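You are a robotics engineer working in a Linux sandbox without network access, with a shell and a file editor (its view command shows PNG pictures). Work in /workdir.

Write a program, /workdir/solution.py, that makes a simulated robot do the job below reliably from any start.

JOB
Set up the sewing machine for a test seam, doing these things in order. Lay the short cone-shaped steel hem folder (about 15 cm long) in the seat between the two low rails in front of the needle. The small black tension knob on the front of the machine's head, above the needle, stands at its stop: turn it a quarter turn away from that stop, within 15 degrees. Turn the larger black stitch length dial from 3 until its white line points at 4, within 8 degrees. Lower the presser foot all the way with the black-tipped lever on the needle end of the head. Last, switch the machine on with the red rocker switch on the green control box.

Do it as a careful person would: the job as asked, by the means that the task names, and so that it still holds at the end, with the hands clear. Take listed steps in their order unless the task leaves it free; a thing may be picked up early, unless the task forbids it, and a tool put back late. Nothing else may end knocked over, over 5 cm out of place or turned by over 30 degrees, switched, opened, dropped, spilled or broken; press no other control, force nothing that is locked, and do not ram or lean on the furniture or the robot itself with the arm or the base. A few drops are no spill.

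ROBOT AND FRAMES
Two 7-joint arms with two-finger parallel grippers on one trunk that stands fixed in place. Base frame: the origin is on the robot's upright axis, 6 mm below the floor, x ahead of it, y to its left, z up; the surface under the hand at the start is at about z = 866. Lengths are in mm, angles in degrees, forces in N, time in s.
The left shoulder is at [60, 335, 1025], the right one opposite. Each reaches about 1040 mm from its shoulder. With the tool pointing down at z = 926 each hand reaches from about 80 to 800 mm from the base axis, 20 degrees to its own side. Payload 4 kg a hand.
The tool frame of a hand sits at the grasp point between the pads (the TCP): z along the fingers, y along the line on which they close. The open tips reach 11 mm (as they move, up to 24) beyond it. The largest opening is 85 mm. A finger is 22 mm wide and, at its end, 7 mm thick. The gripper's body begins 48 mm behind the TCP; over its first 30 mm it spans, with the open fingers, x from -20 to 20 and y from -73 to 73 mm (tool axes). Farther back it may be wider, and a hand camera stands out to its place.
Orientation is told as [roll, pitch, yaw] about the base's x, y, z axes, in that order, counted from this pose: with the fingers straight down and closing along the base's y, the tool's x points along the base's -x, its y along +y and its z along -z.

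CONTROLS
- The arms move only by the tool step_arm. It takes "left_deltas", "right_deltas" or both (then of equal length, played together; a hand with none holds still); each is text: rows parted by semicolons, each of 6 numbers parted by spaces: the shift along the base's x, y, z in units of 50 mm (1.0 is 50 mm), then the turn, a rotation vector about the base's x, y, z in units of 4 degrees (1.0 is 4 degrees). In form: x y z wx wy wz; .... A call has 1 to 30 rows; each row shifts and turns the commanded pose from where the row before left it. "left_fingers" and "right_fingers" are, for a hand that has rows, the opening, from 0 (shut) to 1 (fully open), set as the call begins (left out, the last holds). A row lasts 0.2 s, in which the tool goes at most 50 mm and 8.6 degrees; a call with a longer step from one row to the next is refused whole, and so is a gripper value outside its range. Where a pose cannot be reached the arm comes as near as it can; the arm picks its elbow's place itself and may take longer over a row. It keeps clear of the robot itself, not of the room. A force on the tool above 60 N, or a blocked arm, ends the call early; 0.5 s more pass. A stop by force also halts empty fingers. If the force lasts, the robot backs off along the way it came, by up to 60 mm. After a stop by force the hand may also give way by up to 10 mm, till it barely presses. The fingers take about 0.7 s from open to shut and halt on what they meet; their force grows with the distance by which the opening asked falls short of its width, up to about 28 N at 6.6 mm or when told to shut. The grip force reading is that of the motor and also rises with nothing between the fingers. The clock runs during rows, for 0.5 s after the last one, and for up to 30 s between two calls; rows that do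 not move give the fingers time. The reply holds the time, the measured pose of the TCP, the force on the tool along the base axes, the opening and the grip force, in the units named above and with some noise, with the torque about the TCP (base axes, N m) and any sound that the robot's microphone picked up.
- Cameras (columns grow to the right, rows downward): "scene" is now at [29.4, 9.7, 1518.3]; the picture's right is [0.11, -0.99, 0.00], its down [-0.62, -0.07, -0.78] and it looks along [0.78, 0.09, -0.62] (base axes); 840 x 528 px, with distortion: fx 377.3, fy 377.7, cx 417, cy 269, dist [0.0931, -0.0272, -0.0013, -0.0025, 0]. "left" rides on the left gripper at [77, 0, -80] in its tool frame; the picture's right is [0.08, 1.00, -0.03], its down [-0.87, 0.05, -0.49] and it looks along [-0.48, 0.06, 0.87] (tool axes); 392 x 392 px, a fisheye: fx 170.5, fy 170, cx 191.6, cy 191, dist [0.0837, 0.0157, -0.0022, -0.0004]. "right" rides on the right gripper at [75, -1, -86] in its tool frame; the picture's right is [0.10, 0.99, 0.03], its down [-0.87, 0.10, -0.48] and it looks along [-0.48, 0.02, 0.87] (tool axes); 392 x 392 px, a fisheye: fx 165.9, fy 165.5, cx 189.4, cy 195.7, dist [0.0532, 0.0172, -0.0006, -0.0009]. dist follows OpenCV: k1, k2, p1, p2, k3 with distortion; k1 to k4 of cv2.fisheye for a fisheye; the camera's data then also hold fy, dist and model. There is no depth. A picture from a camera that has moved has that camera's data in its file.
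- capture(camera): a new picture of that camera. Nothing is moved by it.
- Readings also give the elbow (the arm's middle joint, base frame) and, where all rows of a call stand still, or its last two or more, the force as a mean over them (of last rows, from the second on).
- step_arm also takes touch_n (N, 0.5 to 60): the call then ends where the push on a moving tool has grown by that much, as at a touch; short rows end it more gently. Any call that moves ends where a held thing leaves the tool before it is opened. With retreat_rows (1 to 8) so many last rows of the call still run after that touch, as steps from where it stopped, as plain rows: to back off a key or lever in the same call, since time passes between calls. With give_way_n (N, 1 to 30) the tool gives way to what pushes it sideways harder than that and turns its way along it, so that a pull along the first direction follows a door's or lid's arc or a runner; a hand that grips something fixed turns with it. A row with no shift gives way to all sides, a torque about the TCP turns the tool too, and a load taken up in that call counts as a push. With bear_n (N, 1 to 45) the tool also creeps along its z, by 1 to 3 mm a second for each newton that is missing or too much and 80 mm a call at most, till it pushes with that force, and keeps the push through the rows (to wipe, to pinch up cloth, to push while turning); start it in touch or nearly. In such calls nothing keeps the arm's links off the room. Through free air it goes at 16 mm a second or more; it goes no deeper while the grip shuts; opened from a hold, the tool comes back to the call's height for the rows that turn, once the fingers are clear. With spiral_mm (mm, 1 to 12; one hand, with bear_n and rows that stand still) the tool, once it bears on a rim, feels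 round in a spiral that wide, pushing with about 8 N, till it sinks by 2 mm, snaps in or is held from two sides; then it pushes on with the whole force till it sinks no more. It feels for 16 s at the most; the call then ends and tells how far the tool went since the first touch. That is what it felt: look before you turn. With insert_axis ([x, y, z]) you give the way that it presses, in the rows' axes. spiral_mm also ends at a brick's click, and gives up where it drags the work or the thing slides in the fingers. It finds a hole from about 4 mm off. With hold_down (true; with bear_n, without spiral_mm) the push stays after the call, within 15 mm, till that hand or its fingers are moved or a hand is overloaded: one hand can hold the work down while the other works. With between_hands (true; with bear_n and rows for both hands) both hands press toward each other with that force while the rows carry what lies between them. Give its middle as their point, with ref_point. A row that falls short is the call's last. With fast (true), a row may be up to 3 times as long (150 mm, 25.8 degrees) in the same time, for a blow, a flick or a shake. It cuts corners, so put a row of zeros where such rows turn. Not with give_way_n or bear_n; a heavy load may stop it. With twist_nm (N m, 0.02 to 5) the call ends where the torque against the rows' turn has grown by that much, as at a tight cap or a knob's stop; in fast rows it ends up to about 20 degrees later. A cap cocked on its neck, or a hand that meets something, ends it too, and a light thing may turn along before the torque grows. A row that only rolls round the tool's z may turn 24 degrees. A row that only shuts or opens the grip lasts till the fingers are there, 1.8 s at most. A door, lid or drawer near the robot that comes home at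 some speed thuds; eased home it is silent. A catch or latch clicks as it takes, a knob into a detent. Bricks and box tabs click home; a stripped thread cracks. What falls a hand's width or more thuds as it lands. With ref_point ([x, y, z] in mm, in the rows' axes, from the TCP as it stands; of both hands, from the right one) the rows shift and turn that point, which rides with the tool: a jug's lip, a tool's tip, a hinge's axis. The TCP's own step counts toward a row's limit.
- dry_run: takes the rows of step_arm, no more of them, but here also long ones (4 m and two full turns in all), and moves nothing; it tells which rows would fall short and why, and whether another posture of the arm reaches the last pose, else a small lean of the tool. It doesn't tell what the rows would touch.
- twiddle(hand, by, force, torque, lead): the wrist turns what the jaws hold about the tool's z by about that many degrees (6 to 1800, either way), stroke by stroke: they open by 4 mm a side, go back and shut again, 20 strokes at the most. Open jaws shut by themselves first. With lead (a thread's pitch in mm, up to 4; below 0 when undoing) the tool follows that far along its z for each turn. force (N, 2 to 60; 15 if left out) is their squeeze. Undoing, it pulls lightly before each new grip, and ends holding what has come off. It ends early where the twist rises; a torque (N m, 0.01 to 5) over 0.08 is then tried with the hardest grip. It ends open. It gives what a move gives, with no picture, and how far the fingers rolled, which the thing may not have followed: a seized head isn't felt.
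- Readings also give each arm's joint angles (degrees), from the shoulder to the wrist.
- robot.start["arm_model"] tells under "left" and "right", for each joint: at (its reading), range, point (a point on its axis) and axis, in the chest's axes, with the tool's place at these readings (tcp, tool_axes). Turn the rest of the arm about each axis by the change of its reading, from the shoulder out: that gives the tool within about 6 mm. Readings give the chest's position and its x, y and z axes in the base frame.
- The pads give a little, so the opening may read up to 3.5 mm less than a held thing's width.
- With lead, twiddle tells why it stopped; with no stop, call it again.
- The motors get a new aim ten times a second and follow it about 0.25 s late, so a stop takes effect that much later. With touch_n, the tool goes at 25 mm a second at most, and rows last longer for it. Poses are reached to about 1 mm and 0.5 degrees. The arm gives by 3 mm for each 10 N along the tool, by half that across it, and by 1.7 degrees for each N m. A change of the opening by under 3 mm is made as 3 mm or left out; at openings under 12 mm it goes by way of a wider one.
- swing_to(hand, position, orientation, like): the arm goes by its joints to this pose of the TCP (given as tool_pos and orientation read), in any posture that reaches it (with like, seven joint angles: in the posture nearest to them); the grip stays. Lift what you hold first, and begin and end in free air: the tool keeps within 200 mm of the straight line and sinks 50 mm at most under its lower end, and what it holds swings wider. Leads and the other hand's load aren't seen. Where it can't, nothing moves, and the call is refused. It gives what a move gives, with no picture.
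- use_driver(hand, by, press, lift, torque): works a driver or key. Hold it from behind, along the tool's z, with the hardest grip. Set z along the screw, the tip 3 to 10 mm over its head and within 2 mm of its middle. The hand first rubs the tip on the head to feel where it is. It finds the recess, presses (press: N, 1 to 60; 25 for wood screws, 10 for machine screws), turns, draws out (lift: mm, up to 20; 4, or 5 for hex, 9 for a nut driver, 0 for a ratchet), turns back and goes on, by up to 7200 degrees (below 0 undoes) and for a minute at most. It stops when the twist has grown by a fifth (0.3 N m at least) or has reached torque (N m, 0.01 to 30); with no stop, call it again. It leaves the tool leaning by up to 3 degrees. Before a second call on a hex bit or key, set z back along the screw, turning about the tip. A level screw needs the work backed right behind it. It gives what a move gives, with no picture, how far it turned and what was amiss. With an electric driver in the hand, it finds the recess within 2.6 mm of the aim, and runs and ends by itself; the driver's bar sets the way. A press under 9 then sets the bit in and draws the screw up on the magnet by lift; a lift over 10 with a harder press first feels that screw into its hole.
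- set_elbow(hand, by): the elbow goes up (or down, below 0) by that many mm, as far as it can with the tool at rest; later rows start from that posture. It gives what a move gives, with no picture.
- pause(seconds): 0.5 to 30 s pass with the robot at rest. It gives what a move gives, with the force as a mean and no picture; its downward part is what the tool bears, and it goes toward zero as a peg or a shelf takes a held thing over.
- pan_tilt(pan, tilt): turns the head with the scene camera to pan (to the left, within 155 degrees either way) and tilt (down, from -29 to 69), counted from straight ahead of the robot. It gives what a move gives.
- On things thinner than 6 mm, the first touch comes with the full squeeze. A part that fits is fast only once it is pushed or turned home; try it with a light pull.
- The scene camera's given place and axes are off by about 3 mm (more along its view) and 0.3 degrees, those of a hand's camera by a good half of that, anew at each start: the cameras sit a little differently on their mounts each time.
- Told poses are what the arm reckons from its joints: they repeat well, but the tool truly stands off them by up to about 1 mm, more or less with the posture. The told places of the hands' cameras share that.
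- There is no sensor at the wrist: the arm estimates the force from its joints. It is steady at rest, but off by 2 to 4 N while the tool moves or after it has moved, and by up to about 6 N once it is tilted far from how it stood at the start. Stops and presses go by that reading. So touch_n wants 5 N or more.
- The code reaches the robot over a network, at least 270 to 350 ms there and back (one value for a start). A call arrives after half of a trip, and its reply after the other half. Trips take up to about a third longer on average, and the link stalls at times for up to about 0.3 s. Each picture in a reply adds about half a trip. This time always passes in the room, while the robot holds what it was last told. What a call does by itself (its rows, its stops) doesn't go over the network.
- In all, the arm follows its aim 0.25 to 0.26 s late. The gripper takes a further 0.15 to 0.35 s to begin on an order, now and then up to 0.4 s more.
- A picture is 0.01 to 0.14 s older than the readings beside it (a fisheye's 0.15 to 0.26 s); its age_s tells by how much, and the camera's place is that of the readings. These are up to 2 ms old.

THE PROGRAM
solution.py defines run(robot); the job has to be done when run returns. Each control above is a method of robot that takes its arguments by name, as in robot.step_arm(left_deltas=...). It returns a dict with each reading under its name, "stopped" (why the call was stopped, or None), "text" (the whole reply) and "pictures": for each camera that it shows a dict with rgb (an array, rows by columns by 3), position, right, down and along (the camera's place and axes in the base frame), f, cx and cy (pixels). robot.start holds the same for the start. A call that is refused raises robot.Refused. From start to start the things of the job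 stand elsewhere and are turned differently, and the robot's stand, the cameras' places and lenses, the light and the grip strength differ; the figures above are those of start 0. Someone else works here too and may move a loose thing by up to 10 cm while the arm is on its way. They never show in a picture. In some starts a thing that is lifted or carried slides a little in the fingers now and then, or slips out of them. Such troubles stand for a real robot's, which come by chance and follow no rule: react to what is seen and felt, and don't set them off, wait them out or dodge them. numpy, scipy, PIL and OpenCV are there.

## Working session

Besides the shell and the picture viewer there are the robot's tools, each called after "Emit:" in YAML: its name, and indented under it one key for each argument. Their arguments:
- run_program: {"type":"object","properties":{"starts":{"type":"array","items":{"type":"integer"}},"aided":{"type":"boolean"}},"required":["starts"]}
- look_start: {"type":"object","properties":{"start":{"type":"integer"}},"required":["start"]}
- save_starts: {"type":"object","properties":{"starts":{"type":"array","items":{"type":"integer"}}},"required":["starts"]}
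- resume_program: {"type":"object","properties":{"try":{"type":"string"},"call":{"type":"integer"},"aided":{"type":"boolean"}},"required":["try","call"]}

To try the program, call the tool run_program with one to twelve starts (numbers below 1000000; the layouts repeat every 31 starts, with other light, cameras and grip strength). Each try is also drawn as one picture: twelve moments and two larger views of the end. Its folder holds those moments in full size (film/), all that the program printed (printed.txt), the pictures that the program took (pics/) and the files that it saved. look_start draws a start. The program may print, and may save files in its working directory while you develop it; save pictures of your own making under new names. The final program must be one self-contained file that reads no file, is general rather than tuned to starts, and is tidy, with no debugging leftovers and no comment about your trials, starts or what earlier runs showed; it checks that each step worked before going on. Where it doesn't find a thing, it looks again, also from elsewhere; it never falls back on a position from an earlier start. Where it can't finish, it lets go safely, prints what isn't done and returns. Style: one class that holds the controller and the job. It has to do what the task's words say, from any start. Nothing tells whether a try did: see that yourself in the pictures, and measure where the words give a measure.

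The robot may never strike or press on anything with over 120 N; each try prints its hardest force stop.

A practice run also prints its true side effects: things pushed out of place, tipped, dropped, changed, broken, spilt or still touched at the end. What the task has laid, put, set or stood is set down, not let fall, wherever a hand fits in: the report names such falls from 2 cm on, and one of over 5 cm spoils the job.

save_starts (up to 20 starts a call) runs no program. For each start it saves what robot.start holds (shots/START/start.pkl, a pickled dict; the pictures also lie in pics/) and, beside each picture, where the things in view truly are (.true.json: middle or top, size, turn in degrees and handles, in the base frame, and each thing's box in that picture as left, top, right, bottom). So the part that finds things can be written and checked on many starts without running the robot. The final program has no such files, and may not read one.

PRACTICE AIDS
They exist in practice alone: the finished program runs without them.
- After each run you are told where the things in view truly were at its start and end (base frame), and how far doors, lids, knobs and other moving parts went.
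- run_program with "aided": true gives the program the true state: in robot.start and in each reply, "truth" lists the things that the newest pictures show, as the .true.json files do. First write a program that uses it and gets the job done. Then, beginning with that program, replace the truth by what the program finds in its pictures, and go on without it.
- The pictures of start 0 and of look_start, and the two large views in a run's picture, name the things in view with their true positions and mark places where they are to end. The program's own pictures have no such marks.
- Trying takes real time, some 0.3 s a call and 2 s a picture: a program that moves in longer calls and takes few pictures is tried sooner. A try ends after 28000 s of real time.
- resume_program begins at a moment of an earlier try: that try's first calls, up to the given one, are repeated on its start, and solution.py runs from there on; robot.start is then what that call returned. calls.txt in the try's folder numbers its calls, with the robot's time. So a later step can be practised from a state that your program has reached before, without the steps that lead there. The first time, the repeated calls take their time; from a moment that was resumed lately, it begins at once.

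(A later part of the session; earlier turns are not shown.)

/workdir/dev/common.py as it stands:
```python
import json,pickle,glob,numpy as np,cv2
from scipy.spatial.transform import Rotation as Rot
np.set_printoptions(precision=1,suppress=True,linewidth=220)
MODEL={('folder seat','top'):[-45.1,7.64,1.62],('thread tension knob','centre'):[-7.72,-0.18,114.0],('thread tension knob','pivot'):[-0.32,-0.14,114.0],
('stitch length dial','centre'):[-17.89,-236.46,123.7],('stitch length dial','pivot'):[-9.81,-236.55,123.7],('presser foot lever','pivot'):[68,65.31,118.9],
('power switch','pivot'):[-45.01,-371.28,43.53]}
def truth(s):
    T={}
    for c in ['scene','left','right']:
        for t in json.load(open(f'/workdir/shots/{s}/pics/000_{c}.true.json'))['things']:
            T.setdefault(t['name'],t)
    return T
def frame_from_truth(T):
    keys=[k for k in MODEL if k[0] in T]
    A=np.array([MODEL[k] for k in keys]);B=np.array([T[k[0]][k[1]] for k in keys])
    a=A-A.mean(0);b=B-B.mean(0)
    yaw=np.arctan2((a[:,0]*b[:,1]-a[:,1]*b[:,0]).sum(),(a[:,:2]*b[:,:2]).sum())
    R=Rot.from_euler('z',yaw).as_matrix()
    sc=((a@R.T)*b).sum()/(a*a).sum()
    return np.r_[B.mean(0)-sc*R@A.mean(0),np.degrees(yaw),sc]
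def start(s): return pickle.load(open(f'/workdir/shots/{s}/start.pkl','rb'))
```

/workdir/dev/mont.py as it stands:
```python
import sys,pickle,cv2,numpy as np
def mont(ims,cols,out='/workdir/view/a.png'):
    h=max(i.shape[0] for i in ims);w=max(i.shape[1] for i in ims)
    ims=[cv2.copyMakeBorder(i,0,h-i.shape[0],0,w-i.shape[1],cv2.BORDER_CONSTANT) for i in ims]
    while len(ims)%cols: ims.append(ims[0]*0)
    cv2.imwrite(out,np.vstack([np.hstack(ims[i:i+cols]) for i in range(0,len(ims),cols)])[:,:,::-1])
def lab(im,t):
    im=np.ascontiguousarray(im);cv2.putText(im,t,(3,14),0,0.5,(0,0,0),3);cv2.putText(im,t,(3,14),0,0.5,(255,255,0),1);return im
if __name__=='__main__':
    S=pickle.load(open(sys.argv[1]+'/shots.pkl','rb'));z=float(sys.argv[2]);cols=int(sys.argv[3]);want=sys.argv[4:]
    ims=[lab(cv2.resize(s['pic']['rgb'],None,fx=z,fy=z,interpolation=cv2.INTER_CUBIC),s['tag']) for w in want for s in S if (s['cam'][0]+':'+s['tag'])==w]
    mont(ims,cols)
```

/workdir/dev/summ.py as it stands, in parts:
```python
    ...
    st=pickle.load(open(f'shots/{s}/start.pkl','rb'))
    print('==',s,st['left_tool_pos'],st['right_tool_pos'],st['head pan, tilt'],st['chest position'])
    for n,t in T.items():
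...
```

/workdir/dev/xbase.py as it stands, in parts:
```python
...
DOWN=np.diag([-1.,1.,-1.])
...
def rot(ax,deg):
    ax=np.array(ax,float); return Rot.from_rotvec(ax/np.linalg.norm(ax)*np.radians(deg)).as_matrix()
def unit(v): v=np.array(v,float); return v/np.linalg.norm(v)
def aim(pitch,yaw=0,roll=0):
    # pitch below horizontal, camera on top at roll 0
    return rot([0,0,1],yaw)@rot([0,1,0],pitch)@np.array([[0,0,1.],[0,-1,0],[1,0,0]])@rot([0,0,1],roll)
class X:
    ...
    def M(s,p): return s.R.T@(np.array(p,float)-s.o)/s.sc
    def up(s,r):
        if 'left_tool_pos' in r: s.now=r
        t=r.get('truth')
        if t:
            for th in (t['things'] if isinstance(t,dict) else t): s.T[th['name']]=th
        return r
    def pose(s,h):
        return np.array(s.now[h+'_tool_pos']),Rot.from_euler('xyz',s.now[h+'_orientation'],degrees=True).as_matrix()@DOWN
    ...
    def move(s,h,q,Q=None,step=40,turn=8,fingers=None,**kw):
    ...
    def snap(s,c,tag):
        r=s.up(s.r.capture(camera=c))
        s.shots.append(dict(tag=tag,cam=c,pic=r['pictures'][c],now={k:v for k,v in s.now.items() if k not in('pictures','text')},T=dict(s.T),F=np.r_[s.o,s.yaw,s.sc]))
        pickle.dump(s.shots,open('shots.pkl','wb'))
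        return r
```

View /workdir/view/a.png

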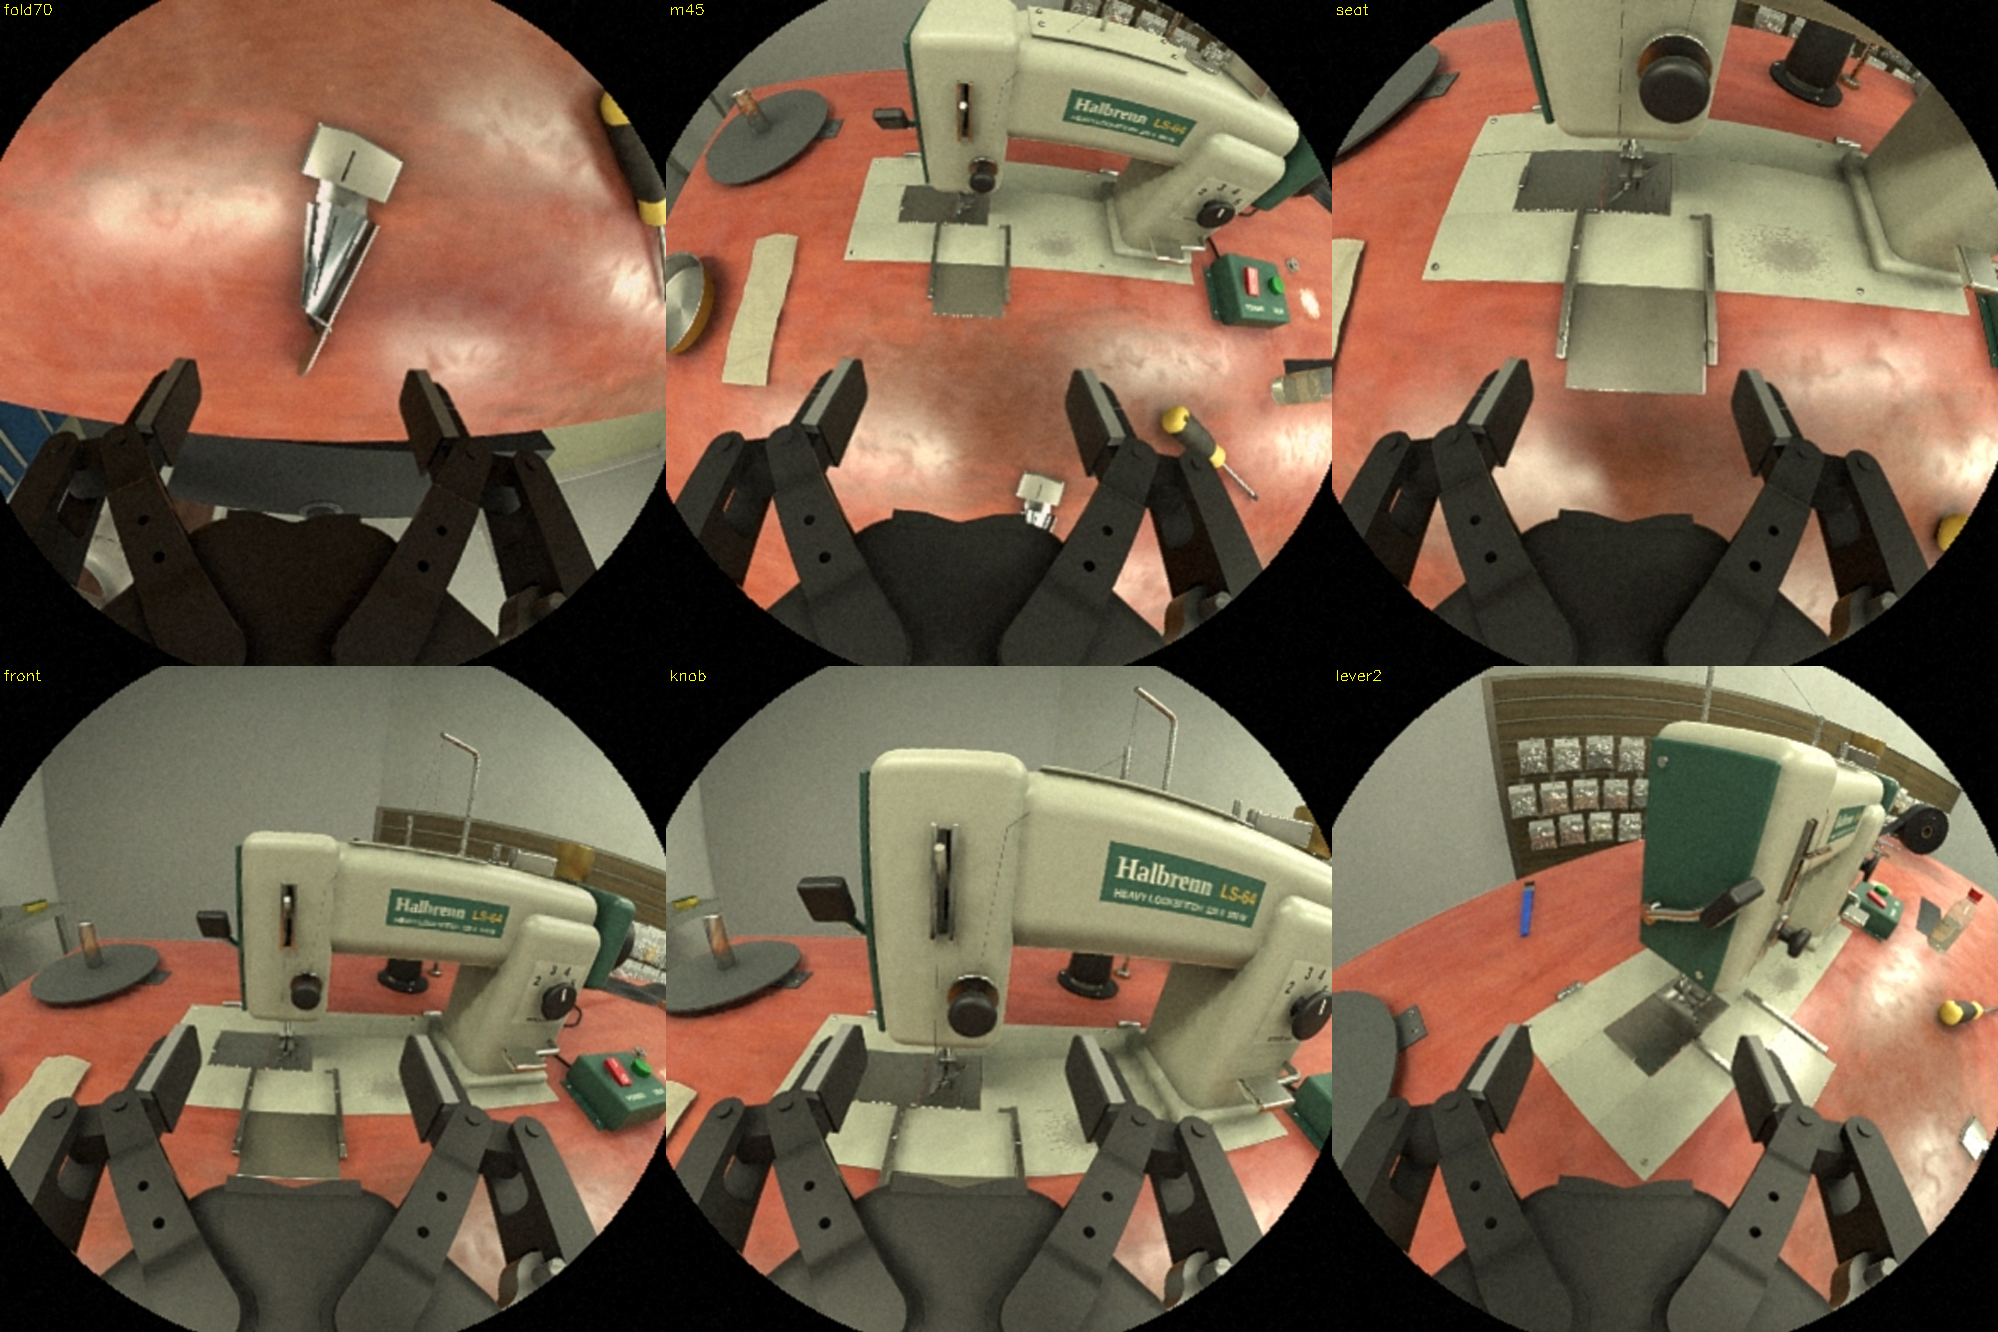

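```bash
cd /workdir && cat >> dev/common.py <<'E'
def project(pic,P):
    P=np.asarray(P,float);sh=P.shape[:-1]
    A=np.array([pic['right'],pic['down'],pic['along']],float)
    c=(P.reshape(-1,3)-pic['position'])@A.T
    d=pic['dist']
    if pic['model']=='fisheye':
        r=np.hypot(c[:,0],c[:,1])+1e-9;t=np.arctan2(r,c[:,2]);t2=t*t
        k=t*(1+t2*(d[0]+t2*(d[1]+t2*(d[2]+t2*d[3]))))/r
        x,y=c[:,0]*k,c[:,1]*k
    else:
        a,b=c[:,0]/c[:,2],c[:,1]/c[:,2];r2=a*a+b*b;k=1+r2*(d[0]+r2*(d[1]+r2*d[4]))
        x=a*k+2*d[2]*a*b+d[3]*(r2+2*a*a);y=b*k+d[2]*(r2+2*b*b)+2*d[3]*a*b
    return np.stack([pic['f']*x+pic['cx'],pic['fy']*y+pic['cy']],-1).reshape(*sh,2)
def W(F,p): return F[:3]+F[4]*np.asarray(p,float)@Rot.from_euler('z',F[3],degrees=True).as_matrix().T
def rectify(pic,F,plane,val,ur,vr,res=4,grid=10):
    # plane 'x': u=y (left is +), v=z ; plane 'z': u=y, v=x ; plane 'y': u=x (left is +), v=z
    u=np.arange(ur[1],ur[0],-1/res);v=np.arange(vr[1],vr[0],-1/res)
    U,V=np.meshgrid(u,v);C=U*0+val
    P=np.stack({'x':(C,U,V),'z':(V,U,C),'y':(U,C,V)}[plane],-1)
    uv=project(pic,W(F,P)).astype(np.float32)
    im=cv2.remap(pic['rgb'],uv[...,0],uv[...,1],cv2.INTER_CUBIC)
    if grid:
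        ov=im.copy()
        for g in np.arange(np.ceil(ur[0]/grid)*grid,ur[1],grid):
            x=int(round((ur[1]-g)*res));cv2.line(ov,(x,0),(x,im.shape[0]),(0,255,255),1)
        for g in np.arange(np.ceil(vr[0]/grid)*grid,vr[1],grid):
            y=int(round((vr[1]-g)*res));cv2.line(ov,(0,y),(im.shape[1],y),(0,255,255),1)
        im=cv2.addWeighted(im,0.8,ov,0.2,0)
        for g in np.arange(np.ceil(ur[0]/grid)*grid,ur[1],grid):cv2.putText(im,'%d'%g,(int((ur[1]-g)*res)-12,10),0,0.35,(0,255,255),1)
        for g in np.arange(np.ceil(vr[0]/grid)*grid,vr[1],grid):cv2.putText(im,'%d'%g,(0,int((vr[1]-g)*res)+3),0,0.35,(0,255,255),1)
    return im
def shots(run): return {s['cam'][0]+':'+s['tag']:s for s in pickle.load(open(glob.glob(f'/workdir/runs/{run}*')[0]+'/shots.pkl','rb'))}
from mont import mont,lab
E
cat > dev/t.py <<'E'
from common import *
S=shots('003')
f=S['l:fold70']['T']['short hem folder']
FF=np.r_[f['centre'][:2],865.5,f['yaw'],1]
ims=[rectify(S[k]['pic'],FF,'z',z,(-45,45),(-85,85),res=4) for k,z in[('l:fold70',0),('l:fold70b',0),('l:fold70',18),('l:fold70b',18)]]
mont(ims,4)
E
cd dev; python3 t.py
```

```text
(no output)
```

View /workdir/view/a.png

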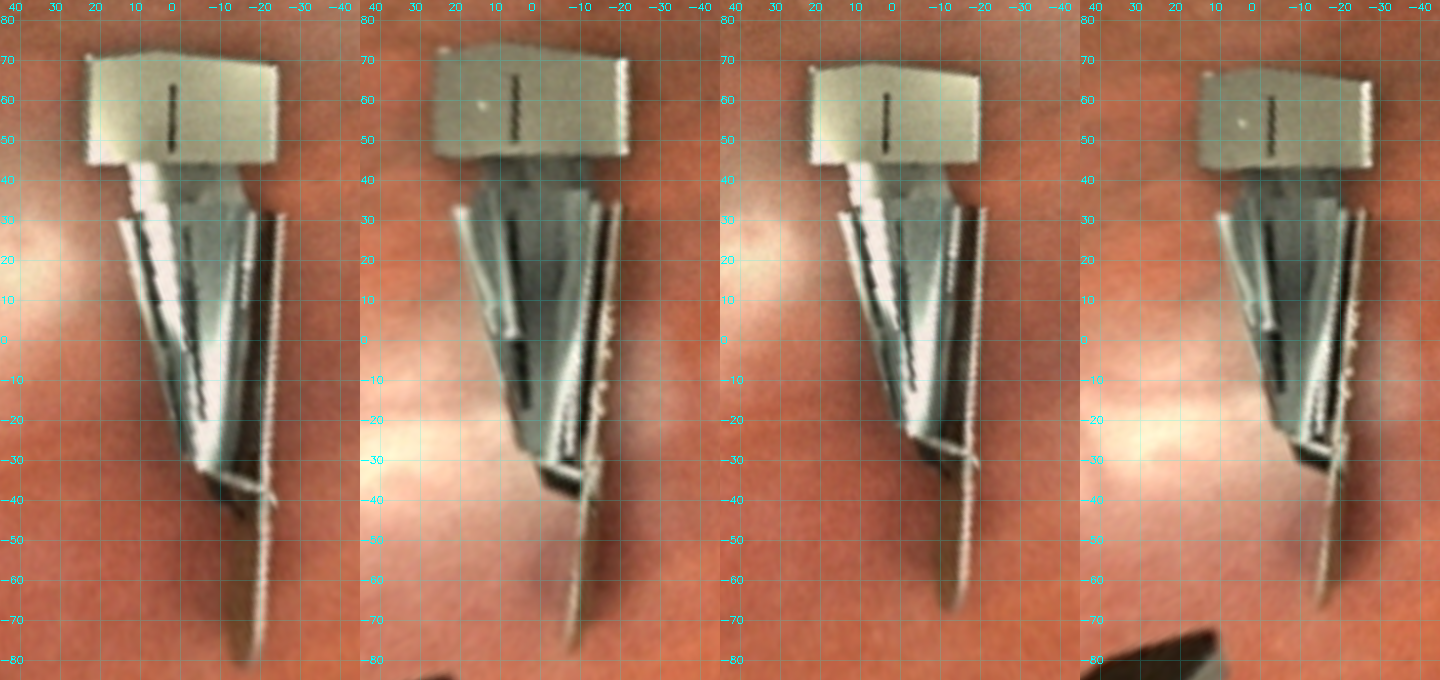

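```bash
cd /workdir/dev && cat > t.py <<'E'
from common import *
S=shots('003');F=S['l:seat']['F']
a=rectify(S['l:seat']['pic'],F,'z',1.5,(-300,180),(-130,150),res=2.8,grid=20)
b=rectify(S['l:knob']['pic'],F,'x',18,(-300,180),(60,260),res=2.8,grid=20)
cv2.imwrite('../view/a.png',np.vstack([b,a])[:,:,::-1])
E
python3 t.py
```

```text
(no output)
```

View /workdir/view/a.png

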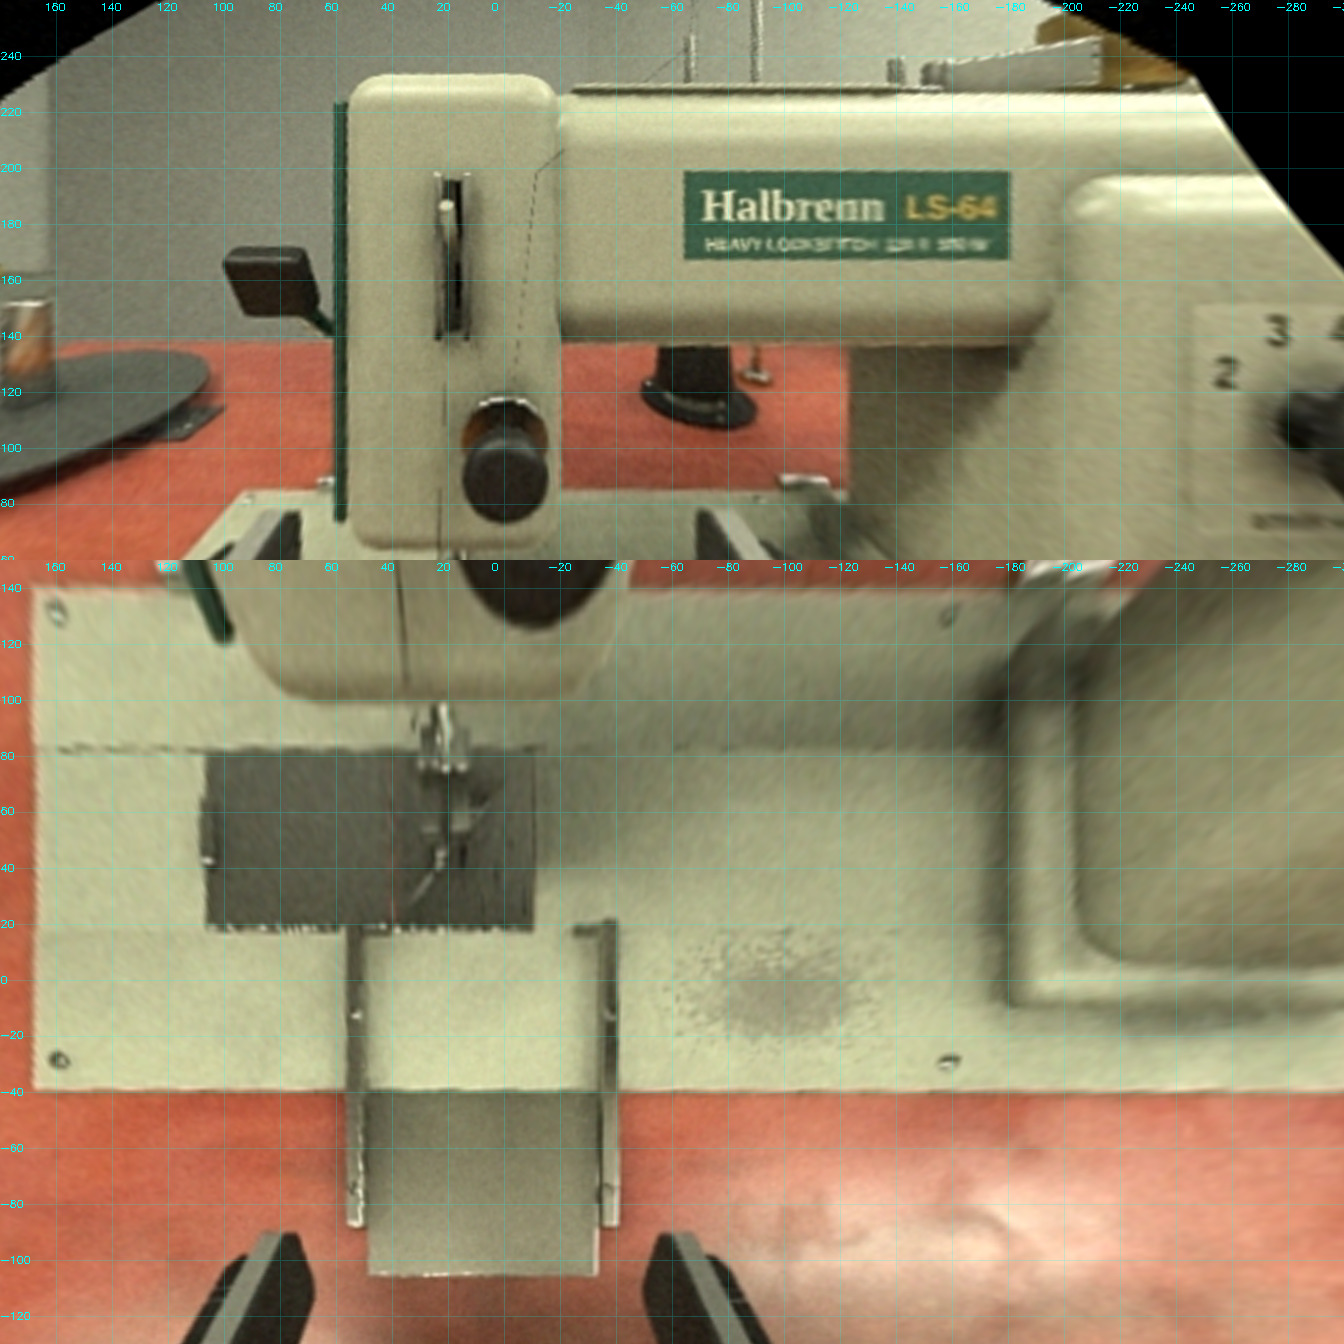

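```bash
cd /workdir/dev && cat >> xbase.py <<'E'
    def arm(s,h):
        m=s.r.start['arm_model'][h]; pts=np.array(m['point']); acc=np.eye(3); signs=[]
        for a,q in zip(m['axis'],m['at']):
            signs.append(np.sign((acc.T@a).sum())); acc=rot(a,q)@acc
        return dict(S=pts[1]+s.r.start['chest position'],L=[np.linalg.norm(pts[3]-pts[1]),np.linalg.norm(pts[5]-pts[3]),np.linalg.norm(m['tcp']-pts[5])],signs=np.array(signs),R0=acc.T@np.array(m['tool_axes']).T,rng=np.array(m['range']))
    def posture(s,h,p,R,sw=20):
        A=s.arm(h);L1,L2,L3=A['L'];d=p-L3*R[:,2]-A['S'];D=np.linalg.norm(d)
        if not 250<D<L1+L2-5: return None
        u=d/D;up=unit([0,0,1]-u*u[2]);out=np.cross(up,u)*(1 if h=='left' else -1)
        a=(L1*L1-L2*L2+D*D)/2/D;e=a*u+np.sqrt(L1*L1-a*a)*(np.cos(np.radians(sw))*up+np.sin(np.radians(sw))*out)
        z3=unit(e);z4=unit(d-e);y=unit(np.cross(z3,z4))
        R3=np.c_[np.cross(y,z3),y,z3];R4=np.c_[np.cross(y,z4),y,z4]
        def zyz(M):
            a=Rot.from_matrix(M).as_euler('ZYZ',degrees=True);b=(a*[1,-1,1]+[360,180,360])%360-180
            return min(a,b,key=lambda v:v[0]**4+v[2]**4)
        return np.r_[zyz(R3),np.degrees(np.arccos(z3@z4)),zyz(R4.T@R@A['R0'].T)]*A['signs']
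    def swing(s,h,q,Q,sw=20):
        like=s.posture(h,q,Q,sw)
        r=s.up(s.r.swing_to(hand=h,position=[float(v) for v in q],orientation=[float(v) for v in Rot.from_matrix(Q@DOWN).as_euler('xyz',degrees=True)],like=[float(v) for v in like]))
        p,R=s.pose(h)
        print('t%.1f'%s.now['time'],h,'swung',r['stopped'],s.M(p),'err',s.R.T@(p-q),'%.1f'%np.degrees(Rot.from_matrix(Q@R.T).magnitude()),'like',like.round(),'q',np.round(s.now[h+'_joint angles']))
    def extra(s,r):
        e={k:v for k,v in r.items() if k not in s.r.start and 'joints allow' not in k}
        if e or r['stopped']: print('    EXTRA',r['stopped'],e)
E
cat > x2.py <<'E'
def run(robot):
    x=X(robot)
    x.swing('left',np.array([250,520,1200.]),aim(90,50))
    x.swing('right',np.array([250,-520,1200.]),aim(90,-50))
    x.snap('scene','clear')
    h='right'
    x.swing(h,x.W([-220,-236,230]),x.R@aim(45))
    x.snap(h,'high')
    x.move(h,x.W([-150,-150,150]),x.R@aim(20,0,30))
    x.snap(h,'mid')
    x.move(h,x.W([-80,-236.5,90]),x.R@aim(0))
    x.snap(h,'diallow')
    for roll in(-45,45,0):
        x.move(h,x.W([-60,-236.5,123.7]),x.R@aim(0,0,roll))
        x.snap(h,'dial%d'%roll)
    for i in range(3): x.move(h,x.W([-60,-236.5,123.7]),x.R@aim(0,0,0))
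    for i in range(3):
        x.up(robot.step_arm(right_deltas='0 0 0 0 0 0'));print(x.M(x.pose(h)[0]))
    x.snap('scene','dial')
    x.move(h,x.W([-90,-200,120]),x.R@aim(20,-45))
    x.snap(h,'dialside')
    x.move(h,x.W([-150,-236,200]),x.R@aim(40))
    x.move(h,x.W([-110,-371,200]),x.R@aim(60))
    x.snap(h,'switchhigh')
    x.move(h,x.W([-100,-371,80]),x.R@aim(60),fingers=0)
    x.snap(h,'switch')
    x.snap('scene','switch')
    x.move(h,x.W([-100,-371,120]),x.R@aim(60))
    x.move(h,x.W([-70,-420,110]),x.R@aim(60,70))
    x.snap(h,'switchside')
    x.move(h,x.W([-220,-371,250]),x.R@aim(60))
    x.swing('right',np.array([250,-520,1200.]),aim(90,-50))
    h='left'
    x.swing(h,x.W([-220,0,230]),x.R@aim(45))
    x.snap(h,'high')
    for roll in(-45,45,0):
        x.move(h,x.W([-60,0,114]),x.R@aim(0,0,roll))
        x.snap(h,'knob%d'%roll)
    x.move(h,x.W([-60,0,70]),x.R@aim(5,0,0))
    x.snap(h,'knoblow')
    x.move(h,x.W([-100,80,120]),x.R@aim(20,-20))
    x.move(h,x.W([-20,130,80]),x.R@aim(25,-75))
    x.snap(h,'side')
    x.move(h,x.W([-200,100,200]),x.R@aim(45,-20))
    x.swing(h,x.W([-250,30,200]),x.R@aim(90))
    for w in (85,60,45,30,15,0):
        x.move(h,x.W([-250,30,35]),x.R@aim(90),fingers=w/85)
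        x.up(robot.pause(seconds=1))
        r=x.move(h,x.W([-250,30,0]),x.R@aim(90),step=1.2,touch_n=6);x.extra(r)
    x.move(h,x.W([-250,30,100]),x.R@aim(90))
E
cat xbase.py x2.py > ../solution.py
```

```text
(no output)
```

Emit:
run_program:
  starts: [3]
  aided: true

```text
start 3: the program ran to its end; ended at 158 s after 69 calls; force stops 0; side effects: none; picture: runs/004_start3/film.png
truly, at the start (base frame, mm): short hem folder middle [430.0, 68.0, 914.0], turned -43.0 degrees; folder seat top [791.0, 177.0, 906.0], turned -87.0 degrees; thread tension knob middle [830.0, 171.0, 1025.0], turned to 0.0 degrees (shut 0.0, open 180.0); stitch length dial middle [832.0, -79.0, 1035.0], turned to 40.0 degrees (shut 0.0, open 120.0); presser foot lever middle [862.0, 249.0, 1060.0], turned to 58.9 degrees (shut 0.0, open 60.0); power switch middle [810.0, -223.0, 953.0], turned to -12.0 degrees (shut -12.0, open 12.0); flat screwdriver middle [590.0, -184.0, 921.0], turned -87.0 degrees
truly, at the end (base frame, mm): short hem folder middle [430.0, 68.0, 914.0], turned -43.0 degrees; folder seat top [791.0, 177.0, 906.0], turned -87.0 degrees; thread tension knob middle [830.0, 171.0, 1025.0], turned to 0.0 degrees (shut 0.0, open 180.0); stitch length dial middle [832.0, -79.0, 1035.0], turned to 40.0 degrees (shut 0.0, open 120.0); presser foot lever middle [862.0, 249.0, 1060.0], turned to 58.9 degrees (shut 0.0, open 60.0); power switch middle [810.0, -223.0, 953.0], turned to -12.0 degrees (shut -12.0, open 12.0); thread take-up lever middle [840.0, 189.0, 1091.0], turned to 0.0 degrees (shut 0.0, open 56.0); canvas test swatch middle [715.0, 453.0, 906.0], its own corners [[608.0, 482.0, 905.0], [615.0, 412.0, 905.0], [821.0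, 427.0, 906.0], [814.0, 497.0, 905.0]], 100% lying open; presser foot middle [900.0, 195.0, 956.0], slid to 12.1 (shut 0.0, open 14.0); bobbin slide plate middle [886.0, 253.0, 906.0], slid to 0.0 (shut 0.0, open 85.0); reverse lever middle [818.0, -64.0, 974.0], turned to -0.0 degrees (shut 0.0, open 22.0); flat screwdriver middle [590.0, -184.0, 921.0], turned -87.0 degrees; bobbin winder lever middle [897.0, -38.0, 1157.0], turned to 36.0 degrees (shut 36.0, open -14.0)
truly, parts that move: thread tension knob turns from 0 (shut) to 180 (open) degrees: 0 at the start, 0 to 0 on the way, 0 at the end; stitch length dial turns from 0 (shut) to 120 (open) degrees: 40 at the start, 40 to 40 on the way, 40 at the end; presser foot lever turns from 0 (shut) to 60 (open) degrees: 58.9 at the start, 58.9 to 58.9 on the way, 58.9 at the end; power switch turns from -12 (shut) to 12 (open) degrees: -12 at the start, -12 to -12 on the way, -12 at the end; reverse lever turns from 0 (shut) to 22 (open) degrees: -0 at the start, -0 to -0 on the way, -0 at the end; bobbin winder lever turns from 36 (shut) to -14 (open) degrees: 36 at the start, 36 to 36 on the way, 36 at the end; handwheel turns from 0 (shut) to 360 (open) degrees: 0 at the start, 0 to 0 on the way, 0 at the end; sew button slides from 0 (shut) to 5 (open) mm: -0 at the start, -0 to -0 on the way, -0 at the end
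as was asked; the commanded pose now lies on the row's line, as far along as the tool got"}
t136.8 left at [-250.5   30.6   34.6] err [-0.5  0.6 -0.4] 0.4 F [-2.2 -0.7 -0.4] w 30.2 q [  1.  38. -26.  77.  17.  69. -31.]
STOP stopped in row 15 (left hand): the force on the tool changed by as much as was asked; the commanded pose now lies on the row's line, as far along as the tool got
t142.6 left at [-250.7   30.5   22.7] err [-0.7  0.5 24. ] 0.4 F [-0.2  0.9  2. ] w 30.2 q [  1.  38. -25.  78.  17.  68. -31.]
    EXTRA stopped in row 15 (left hand): the force on the tool changed by as much as was asked; the commanded pose now lies on the row's line, as far along as the tool got {'stopped in row 15 (left hand)': "the force on the tool changed by as much as was asked; the commanded pose now lies on the row's line, as far along as the tool got"}
t144.2 left at [-249.4   29.6   34.6] err [ 0.6 -0.5 -0.4] 0.5 F [0.8 0.1 0.1] w 15.1 q [  1.  38. -26.  76.  16.  70. -30.]
STOP stopped in row 14 (left hand): the force on the tool changed by as much as was asked; the commanded pose now lies on the row's line, as far along as the tool got
t149.5 left at [-249.9   29.6   23.3] err [ 0.1 -0.4 24.7] 0.2 F [-0.   1.4  2.7] w 15.1 q [  1.  38. -25.  78.  16.  68. -30.]
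    EXTRA stopped in row 14 (left hand): the force on the tool changed by as much as was asked; the commanded pose now lies on the row's line, as far along as the tool got {'stopped in row 14 (left hand)': "the force on the tool changed by as much as was asked; the commanded pose now lies on the row's line, as far along as the tool got"}
t151.1 left at [-250.    29.7   35. ] err [ 0.  -0.3 -0. ] 0.3 F [1.3 0.  1.2] w 0.0 q [  1.  38. -26.  77.  16.  69. -30.]
STOP stopped in row 14 (left hand): the force on the tool changed by as much as was asked; the commanded pose now lies on the row's line, as far along as the tool got
t156.7 left at [-249.9   30.4   22.9] err [ 0.1  0.5 24.3] 0.3 F [-0.3 -1.1  1.1] w 0.0 q [  1.  38. -25.  78.  17.  68. -30.]
    EXTRA stopped in row 14 (left hand): the force on the tool changed by as much as was asked; the commanded pose now lies on the row's line, as far along as the tool got {'stopped in row 14 (left hand)': "the force on the tool changed by as much as was asked; the commanded pose now lies on the row's line, as far along as the tool got"}
t158.2 left at [-250.3   28.9  100.1] err [-0.3 -1.1  0.2] 0.2 F [-0.2 -0.3 -2. ] w 0.0 q [  2.  34. -25.  69.  14.  80. -28.]
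```

```bash
cd /workdir && grep -v -e EXTRA -e STOP runs/004_start3/printed.txt | sed 's/  */ /g' | cut -c1-190 | head -44; python3 dev/mont.py runs/004_start3 1.5 3 r:diallow r:dial0 r:dialside r:switch r:switchside l:side
```

```text
frame [838.5 171.4 904.4] 2.780737436279581 1.0569525183363555
t8.9 left swung None [-540.4 356.6 279.7] err [-0.3 0.1 0.1] 0.2 like [ 24. -12. 53. 84. 10. 103. -19.] q [ 23. -13. 52. 84. 10. 103. -20.]
t18.2 right swung None [-588.2 -626.5 279.6] err [-0.3 -0.2 0. ] 0.2 like [ 24. -12. 52. 84. 10. 103. -21.] q [ 23. -13. 51. 85. 10. 103. -20.]
t24.2 right swung None [-219.8 -236.2 230. ] err [ 0.2 -0.3 -0. ] 0.1 like [ -2. 20. -52. 88. 56. 54. -65.] q [ 0. 20. -48. 87. 55. 52. -63.]
t27.5 right at [-150.5 -149.3 150.2] err [-0.5 0.7 0.2] 0.4 F [ 1. -0.2 2. ] w 85.3 q [ 19. 40. -39. 97. 116. 60. -151.]
t30.0 right at [ -80.4 -236.6 90.2] err [-0.5 -0.1 0.2] 0.1 F [ 2. -0.6 1.7] w 85.3 q [ 17. 54. -21. 103. 154. 76. -154.]
t32.7 right at [ -59.5 -237.2 124. ] err [ 0.6 -0.8 0.3] 0.3 F [ 2.3 -0.8 4. ] w 85.3 q [ 24. 49. -7. 100. 151. 65. -116.]
t36.5 right at [ -60. -236. 123.8] err [0. 0.6 0.1] 0.2 F [ 1.5 -1.2 0.8] w 85.3 q [ 0. 62. -50. 99. 160. 78. -175.]
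t39.0 right at [ -60.2 -235.8 123.7] err [-0.3 0.7 0. ] 0.1 F [ 3. -1. 4.2] w 85.3 q [ 7. 55. -36. 99. 156. 74. -141.]
t40.6 right at [ -60.3 -237.4 122.9] err [-0.3 -0.9 -0.9] 0.1 F [ 2.8 -0.3 4.7] w 85.3 q [ 7. 55. -36. 99. 156. 74. -141.]
t41.7 right at [ -60.3 -235.9 124.2] err [-0.4 0.6 0.5] 0.0 F [ 2.6 -0.7 4.1] w 85.3 q [ 7. 55. -36. 99. 156. 74. -141.]
t42.8 right at [ -59.3 -237.1 124.2] err [ 0.8 -0.7 0.5] 0.0 F [ 1.5 -0.8 3. ] w 85.3 q [ 7. 55. -36. 99. 156. 74. -141.]
[ -59.3 -236.9 124.2]
[ -59.3 -236.9 124.2]
[ -59.3 -236.9 124.2]
t49.1 right at [ -90.5 -199.9 119.8] err [-0.5 0.1 -0.2] 0.2 F [ 2.9 -1.7 0. ] w 85.3 q [ 34. 68. -40. 40. 105. 97. -104.]
t52.0 right at [-149.9 -236.8 200. ] err [ 0.1 -0.8 -0. ] 0.3 F [ 1.3 -0.9 2.8] w 85.3 q [ -9. 39. -70. 85. 86. 62. -76.]
t53.6 right at [-110.3 -370.1 200. ] err [-0.4 1. -0. ] 0.4 F [1.8 0.3 3.3] w 85.3 q [-17. 49. -78. 56. 66. 79. -36.]
t56.2 right at [-100. -371.3 80. ] err [ 0. -0.3 -0. ] 0.6 F [1.2 0.2 0.9] w 0.0 q [-20. 55. -72. 72. 74. 66. -48.]
t58.5 right at [-100.1 -371.7 119.7] err [-0.1 -0.8 -0.3] 0.4 F [ 2.8 -0.9 1.3] w 0.0 q [-20. 53. -74. 67. 70. 69. -43.]
t61.5 right at [ -70. -419.6 110.2] err [-0. 0.4 0.2] 0.5 F [ 1.4 -2.7 1.8] w 0.0 q [-10. 70. -92. 6. 60. 100. 68.]
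t65.9 right at [-219.7 -371.3 249.7] err [ 0.3 -0.3 -0.3] 0.5 F [ 2.6 -1.2 0.1] w 0.0 q [-29. 29. -73. 73. 45. 72. -37.]
t72.5 right swung None [-587. -626.3 279.5] err [ 0.9 0.1 -0.1] 0.3 like [ 24. -12. 52. 84. 10. 103. -21.] q [ 22. -12. 51. 84. 10. 103. -19.]
t78.5 left swung None [-219.4 0.1 230. ] err [ 0.7 0.1 -0. ] 0.3 like [-21. 16. -65. 95. 56. 53. -67.] q [-17. 18. -60. 92. 56. 53. -66.]
t82.5 left at [-61.3 -0.7 114.8] err [-1.4 -0.7 0.9] 0.3 F [ 0.8 -0.8 0.4] w 85.3 q [ -11. 66. -58. 106. 164. 86. -170.]
t86.2 left at [-60. 0.7 113.3] err [-0. 0.7 -0.7] 0.4 F [1.8 0.5 1.4] w 85.3 q [ 6. 52. -27. 107. 156. 77. -106.]
t89.0 left at [-59.8 0.4 113.8] err [ 0.2 0.4 -0.2] 0.1 F [ 2.5 -0.8 1.2] w 85.3 q [ -3. 57. -42. 106. 159. 81. -139.]
t90.7 left at [-60.5 -0.6 70.1] err [-0.5 -0.7 0.1] 0.3 F [ 0.6 -0.8 2.1] w 85.3 q [ -3. 60. -42. 106. 157. 79. -139.]
t93.2 left at [-99.7 80.6 120.1] err [0.3 0.7 0.1] 0.2 F [ 1.8 -0.6 -0.3] w 85.3 q [ -41. 48. -64. 113. 161. 32. -123.]
t96.2 left at [-20.2 130.2 79.7] err [-0.2 0.2 -0.3] 0.4 F [-1.4 -1.4 0.4] w 85.3 q [-29. 77. -57. 26. 170. -80. -93.]
t100.0 left at [-199.2 99.8 200.2] err [ 0.9 -0.2 0.3] 0.2 F [-1. 2. 1.2] w 85.3 q [ -10. 8. -12. 102. 158. -28. -147.]
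t109.9 left swung None [-249.3 29.8 199.6] err [ 0.8 -0.2 -0.4] 0.2 like [ 1. 33. -30. 52. 16. 98. -28.] q [ 2. 34. -30. 50. 17. 99. -28.]
t111.8 left at [-251.5 29.8 35.2] err [-1.5 -0.3 0.3] 0.3 F [-0.9 -0.6 1.4] w 85.3 q [ 0. 38. -27. 77. 17. 69. -31.]
t119.8 left at [-250.8 30.2 10.4] err [-0.8 0.2 11. ] 0.3 F [-0.5 -1.9 0.4] w 85.3 q [ 0. 39. -26. 79. 18. 66. -32.]
t121.4 left at [-250.5 29.5 35.2] err [-0.6 -0.5 0.3] 0.2 F [-0.9 0.1 -0.4] w 60.5 q [ 0. 38. -27. 77. 17. 70. -31.]
t127.9 left at [-250.3 30.2 18.3] err [-0.3 0.2 19.4] 0.2 F [-2.6 0.1 0.2] w 60.5 q [ 0. 39. -26. 78. 18. 67. -31.]
t129.4 left at [-249.7 29.8 34.9] err [ 0.4 -0.2 -0.1] 0.5 F [-1.7 -0.1 1. ] w 45.4 q [ 0. 38. -26. 77. 17. 69. -30.]
t135.3 left at [-249.6 29.4 21.1] err [ 0.4 -0.6 22.3] 0.3 F [-1. 0.7 2.6] w 45.4 q [ 0. 38. -26. 78. 17. 67. -31.]
t136.8 left at [-250.5 30.6 34.6] err [-0.5 0.6 -0.4] 0.4 F [-2.2 -0.7 -0.4] w 30.2 q [ 1. 38. -26. 77. 17. 69. -31.]
t142.6 left at [-250.7 30.5 22.7] err [-0.7 0.5 24. ] 0.4 F [-0.2 0.9 2. ] w 30.2 q [ 1. 38. -25. 78. 17. 68. -31.]
t144.2 left at [-249.4 29.6 34.6] err [ 0.6 -0.5 -0.4] 0.5 F [0.8 0.1 0.1] w 15.1 q [ 1. 38. -26. 76. 16. 70. -30.]
t149.5 left at [-249.9 29.6 23.3] err [ 0.1 -0.4 24.7] 0.2 F [-0. 1.4 2.7] w 15.1 q [ 1. 38. -25. 78. 16. 68. -30.]
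t151.1 left at [-250. 29.7 35. ] err [ 0. -0.3 -0. ] 0.3 F [1.3 0. 1.2] w 0.0 q [ 1. 38. -26. 77. 16. 69. -30.]
t156.7 left at [-249.9 30.4 22.9] err [ 0.1 0.5 24.3] 0.3 F [-0.3 -1.1 1.1] w 0.0 q [ 1. 38. -25. 78. 17. 68. -30.]
```

View /workdir/view/a.png

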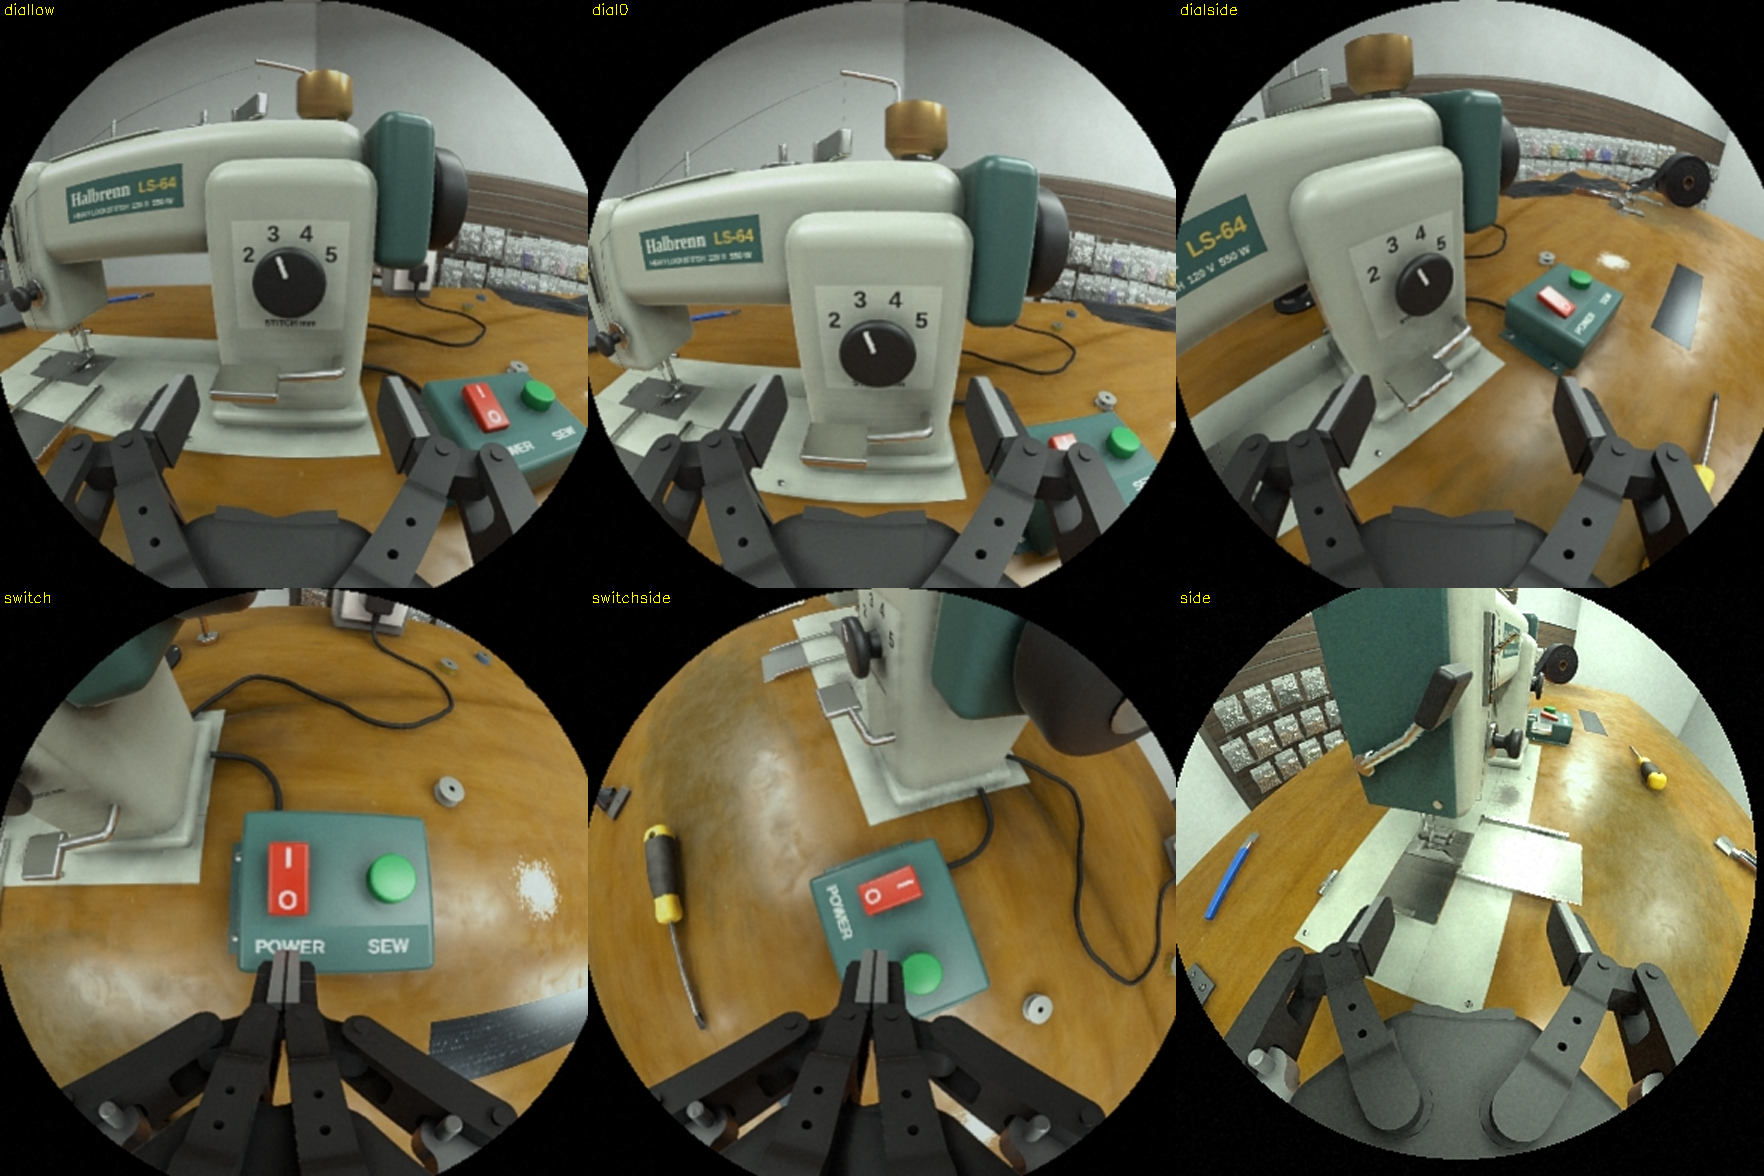

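```bash
cd /workdir/dev && cat > t.py <<'E'
from common import *
S=shots('004');F=S['l:side']['F']
ims=[rectify(S['r:diallow']['pic'],F,'x',-25,(-280,-195),(85,170),res=5),
rectify(S['l:knoblow']['pic'],F,'x',-18,(-42,42),(75,160),res=5),
rectify(S['r:switch']['pic'],F,'z',50,(-445,-345),(-90,-5),res=5),
rectify(S['l:side']['pic'],F,'y',0,(-45,40),(75,160),res=5),
rectify(S['l:side']['pic'],F,'y',87,(-20,65),(110,195),res=5),
rectify(S['r:switchside']['pic'],F,'y',-236.5,(-65,35),(60,160),res=4.25)]
mont(ims,3)
E
python3 t.py
```

```text
(no output)
```

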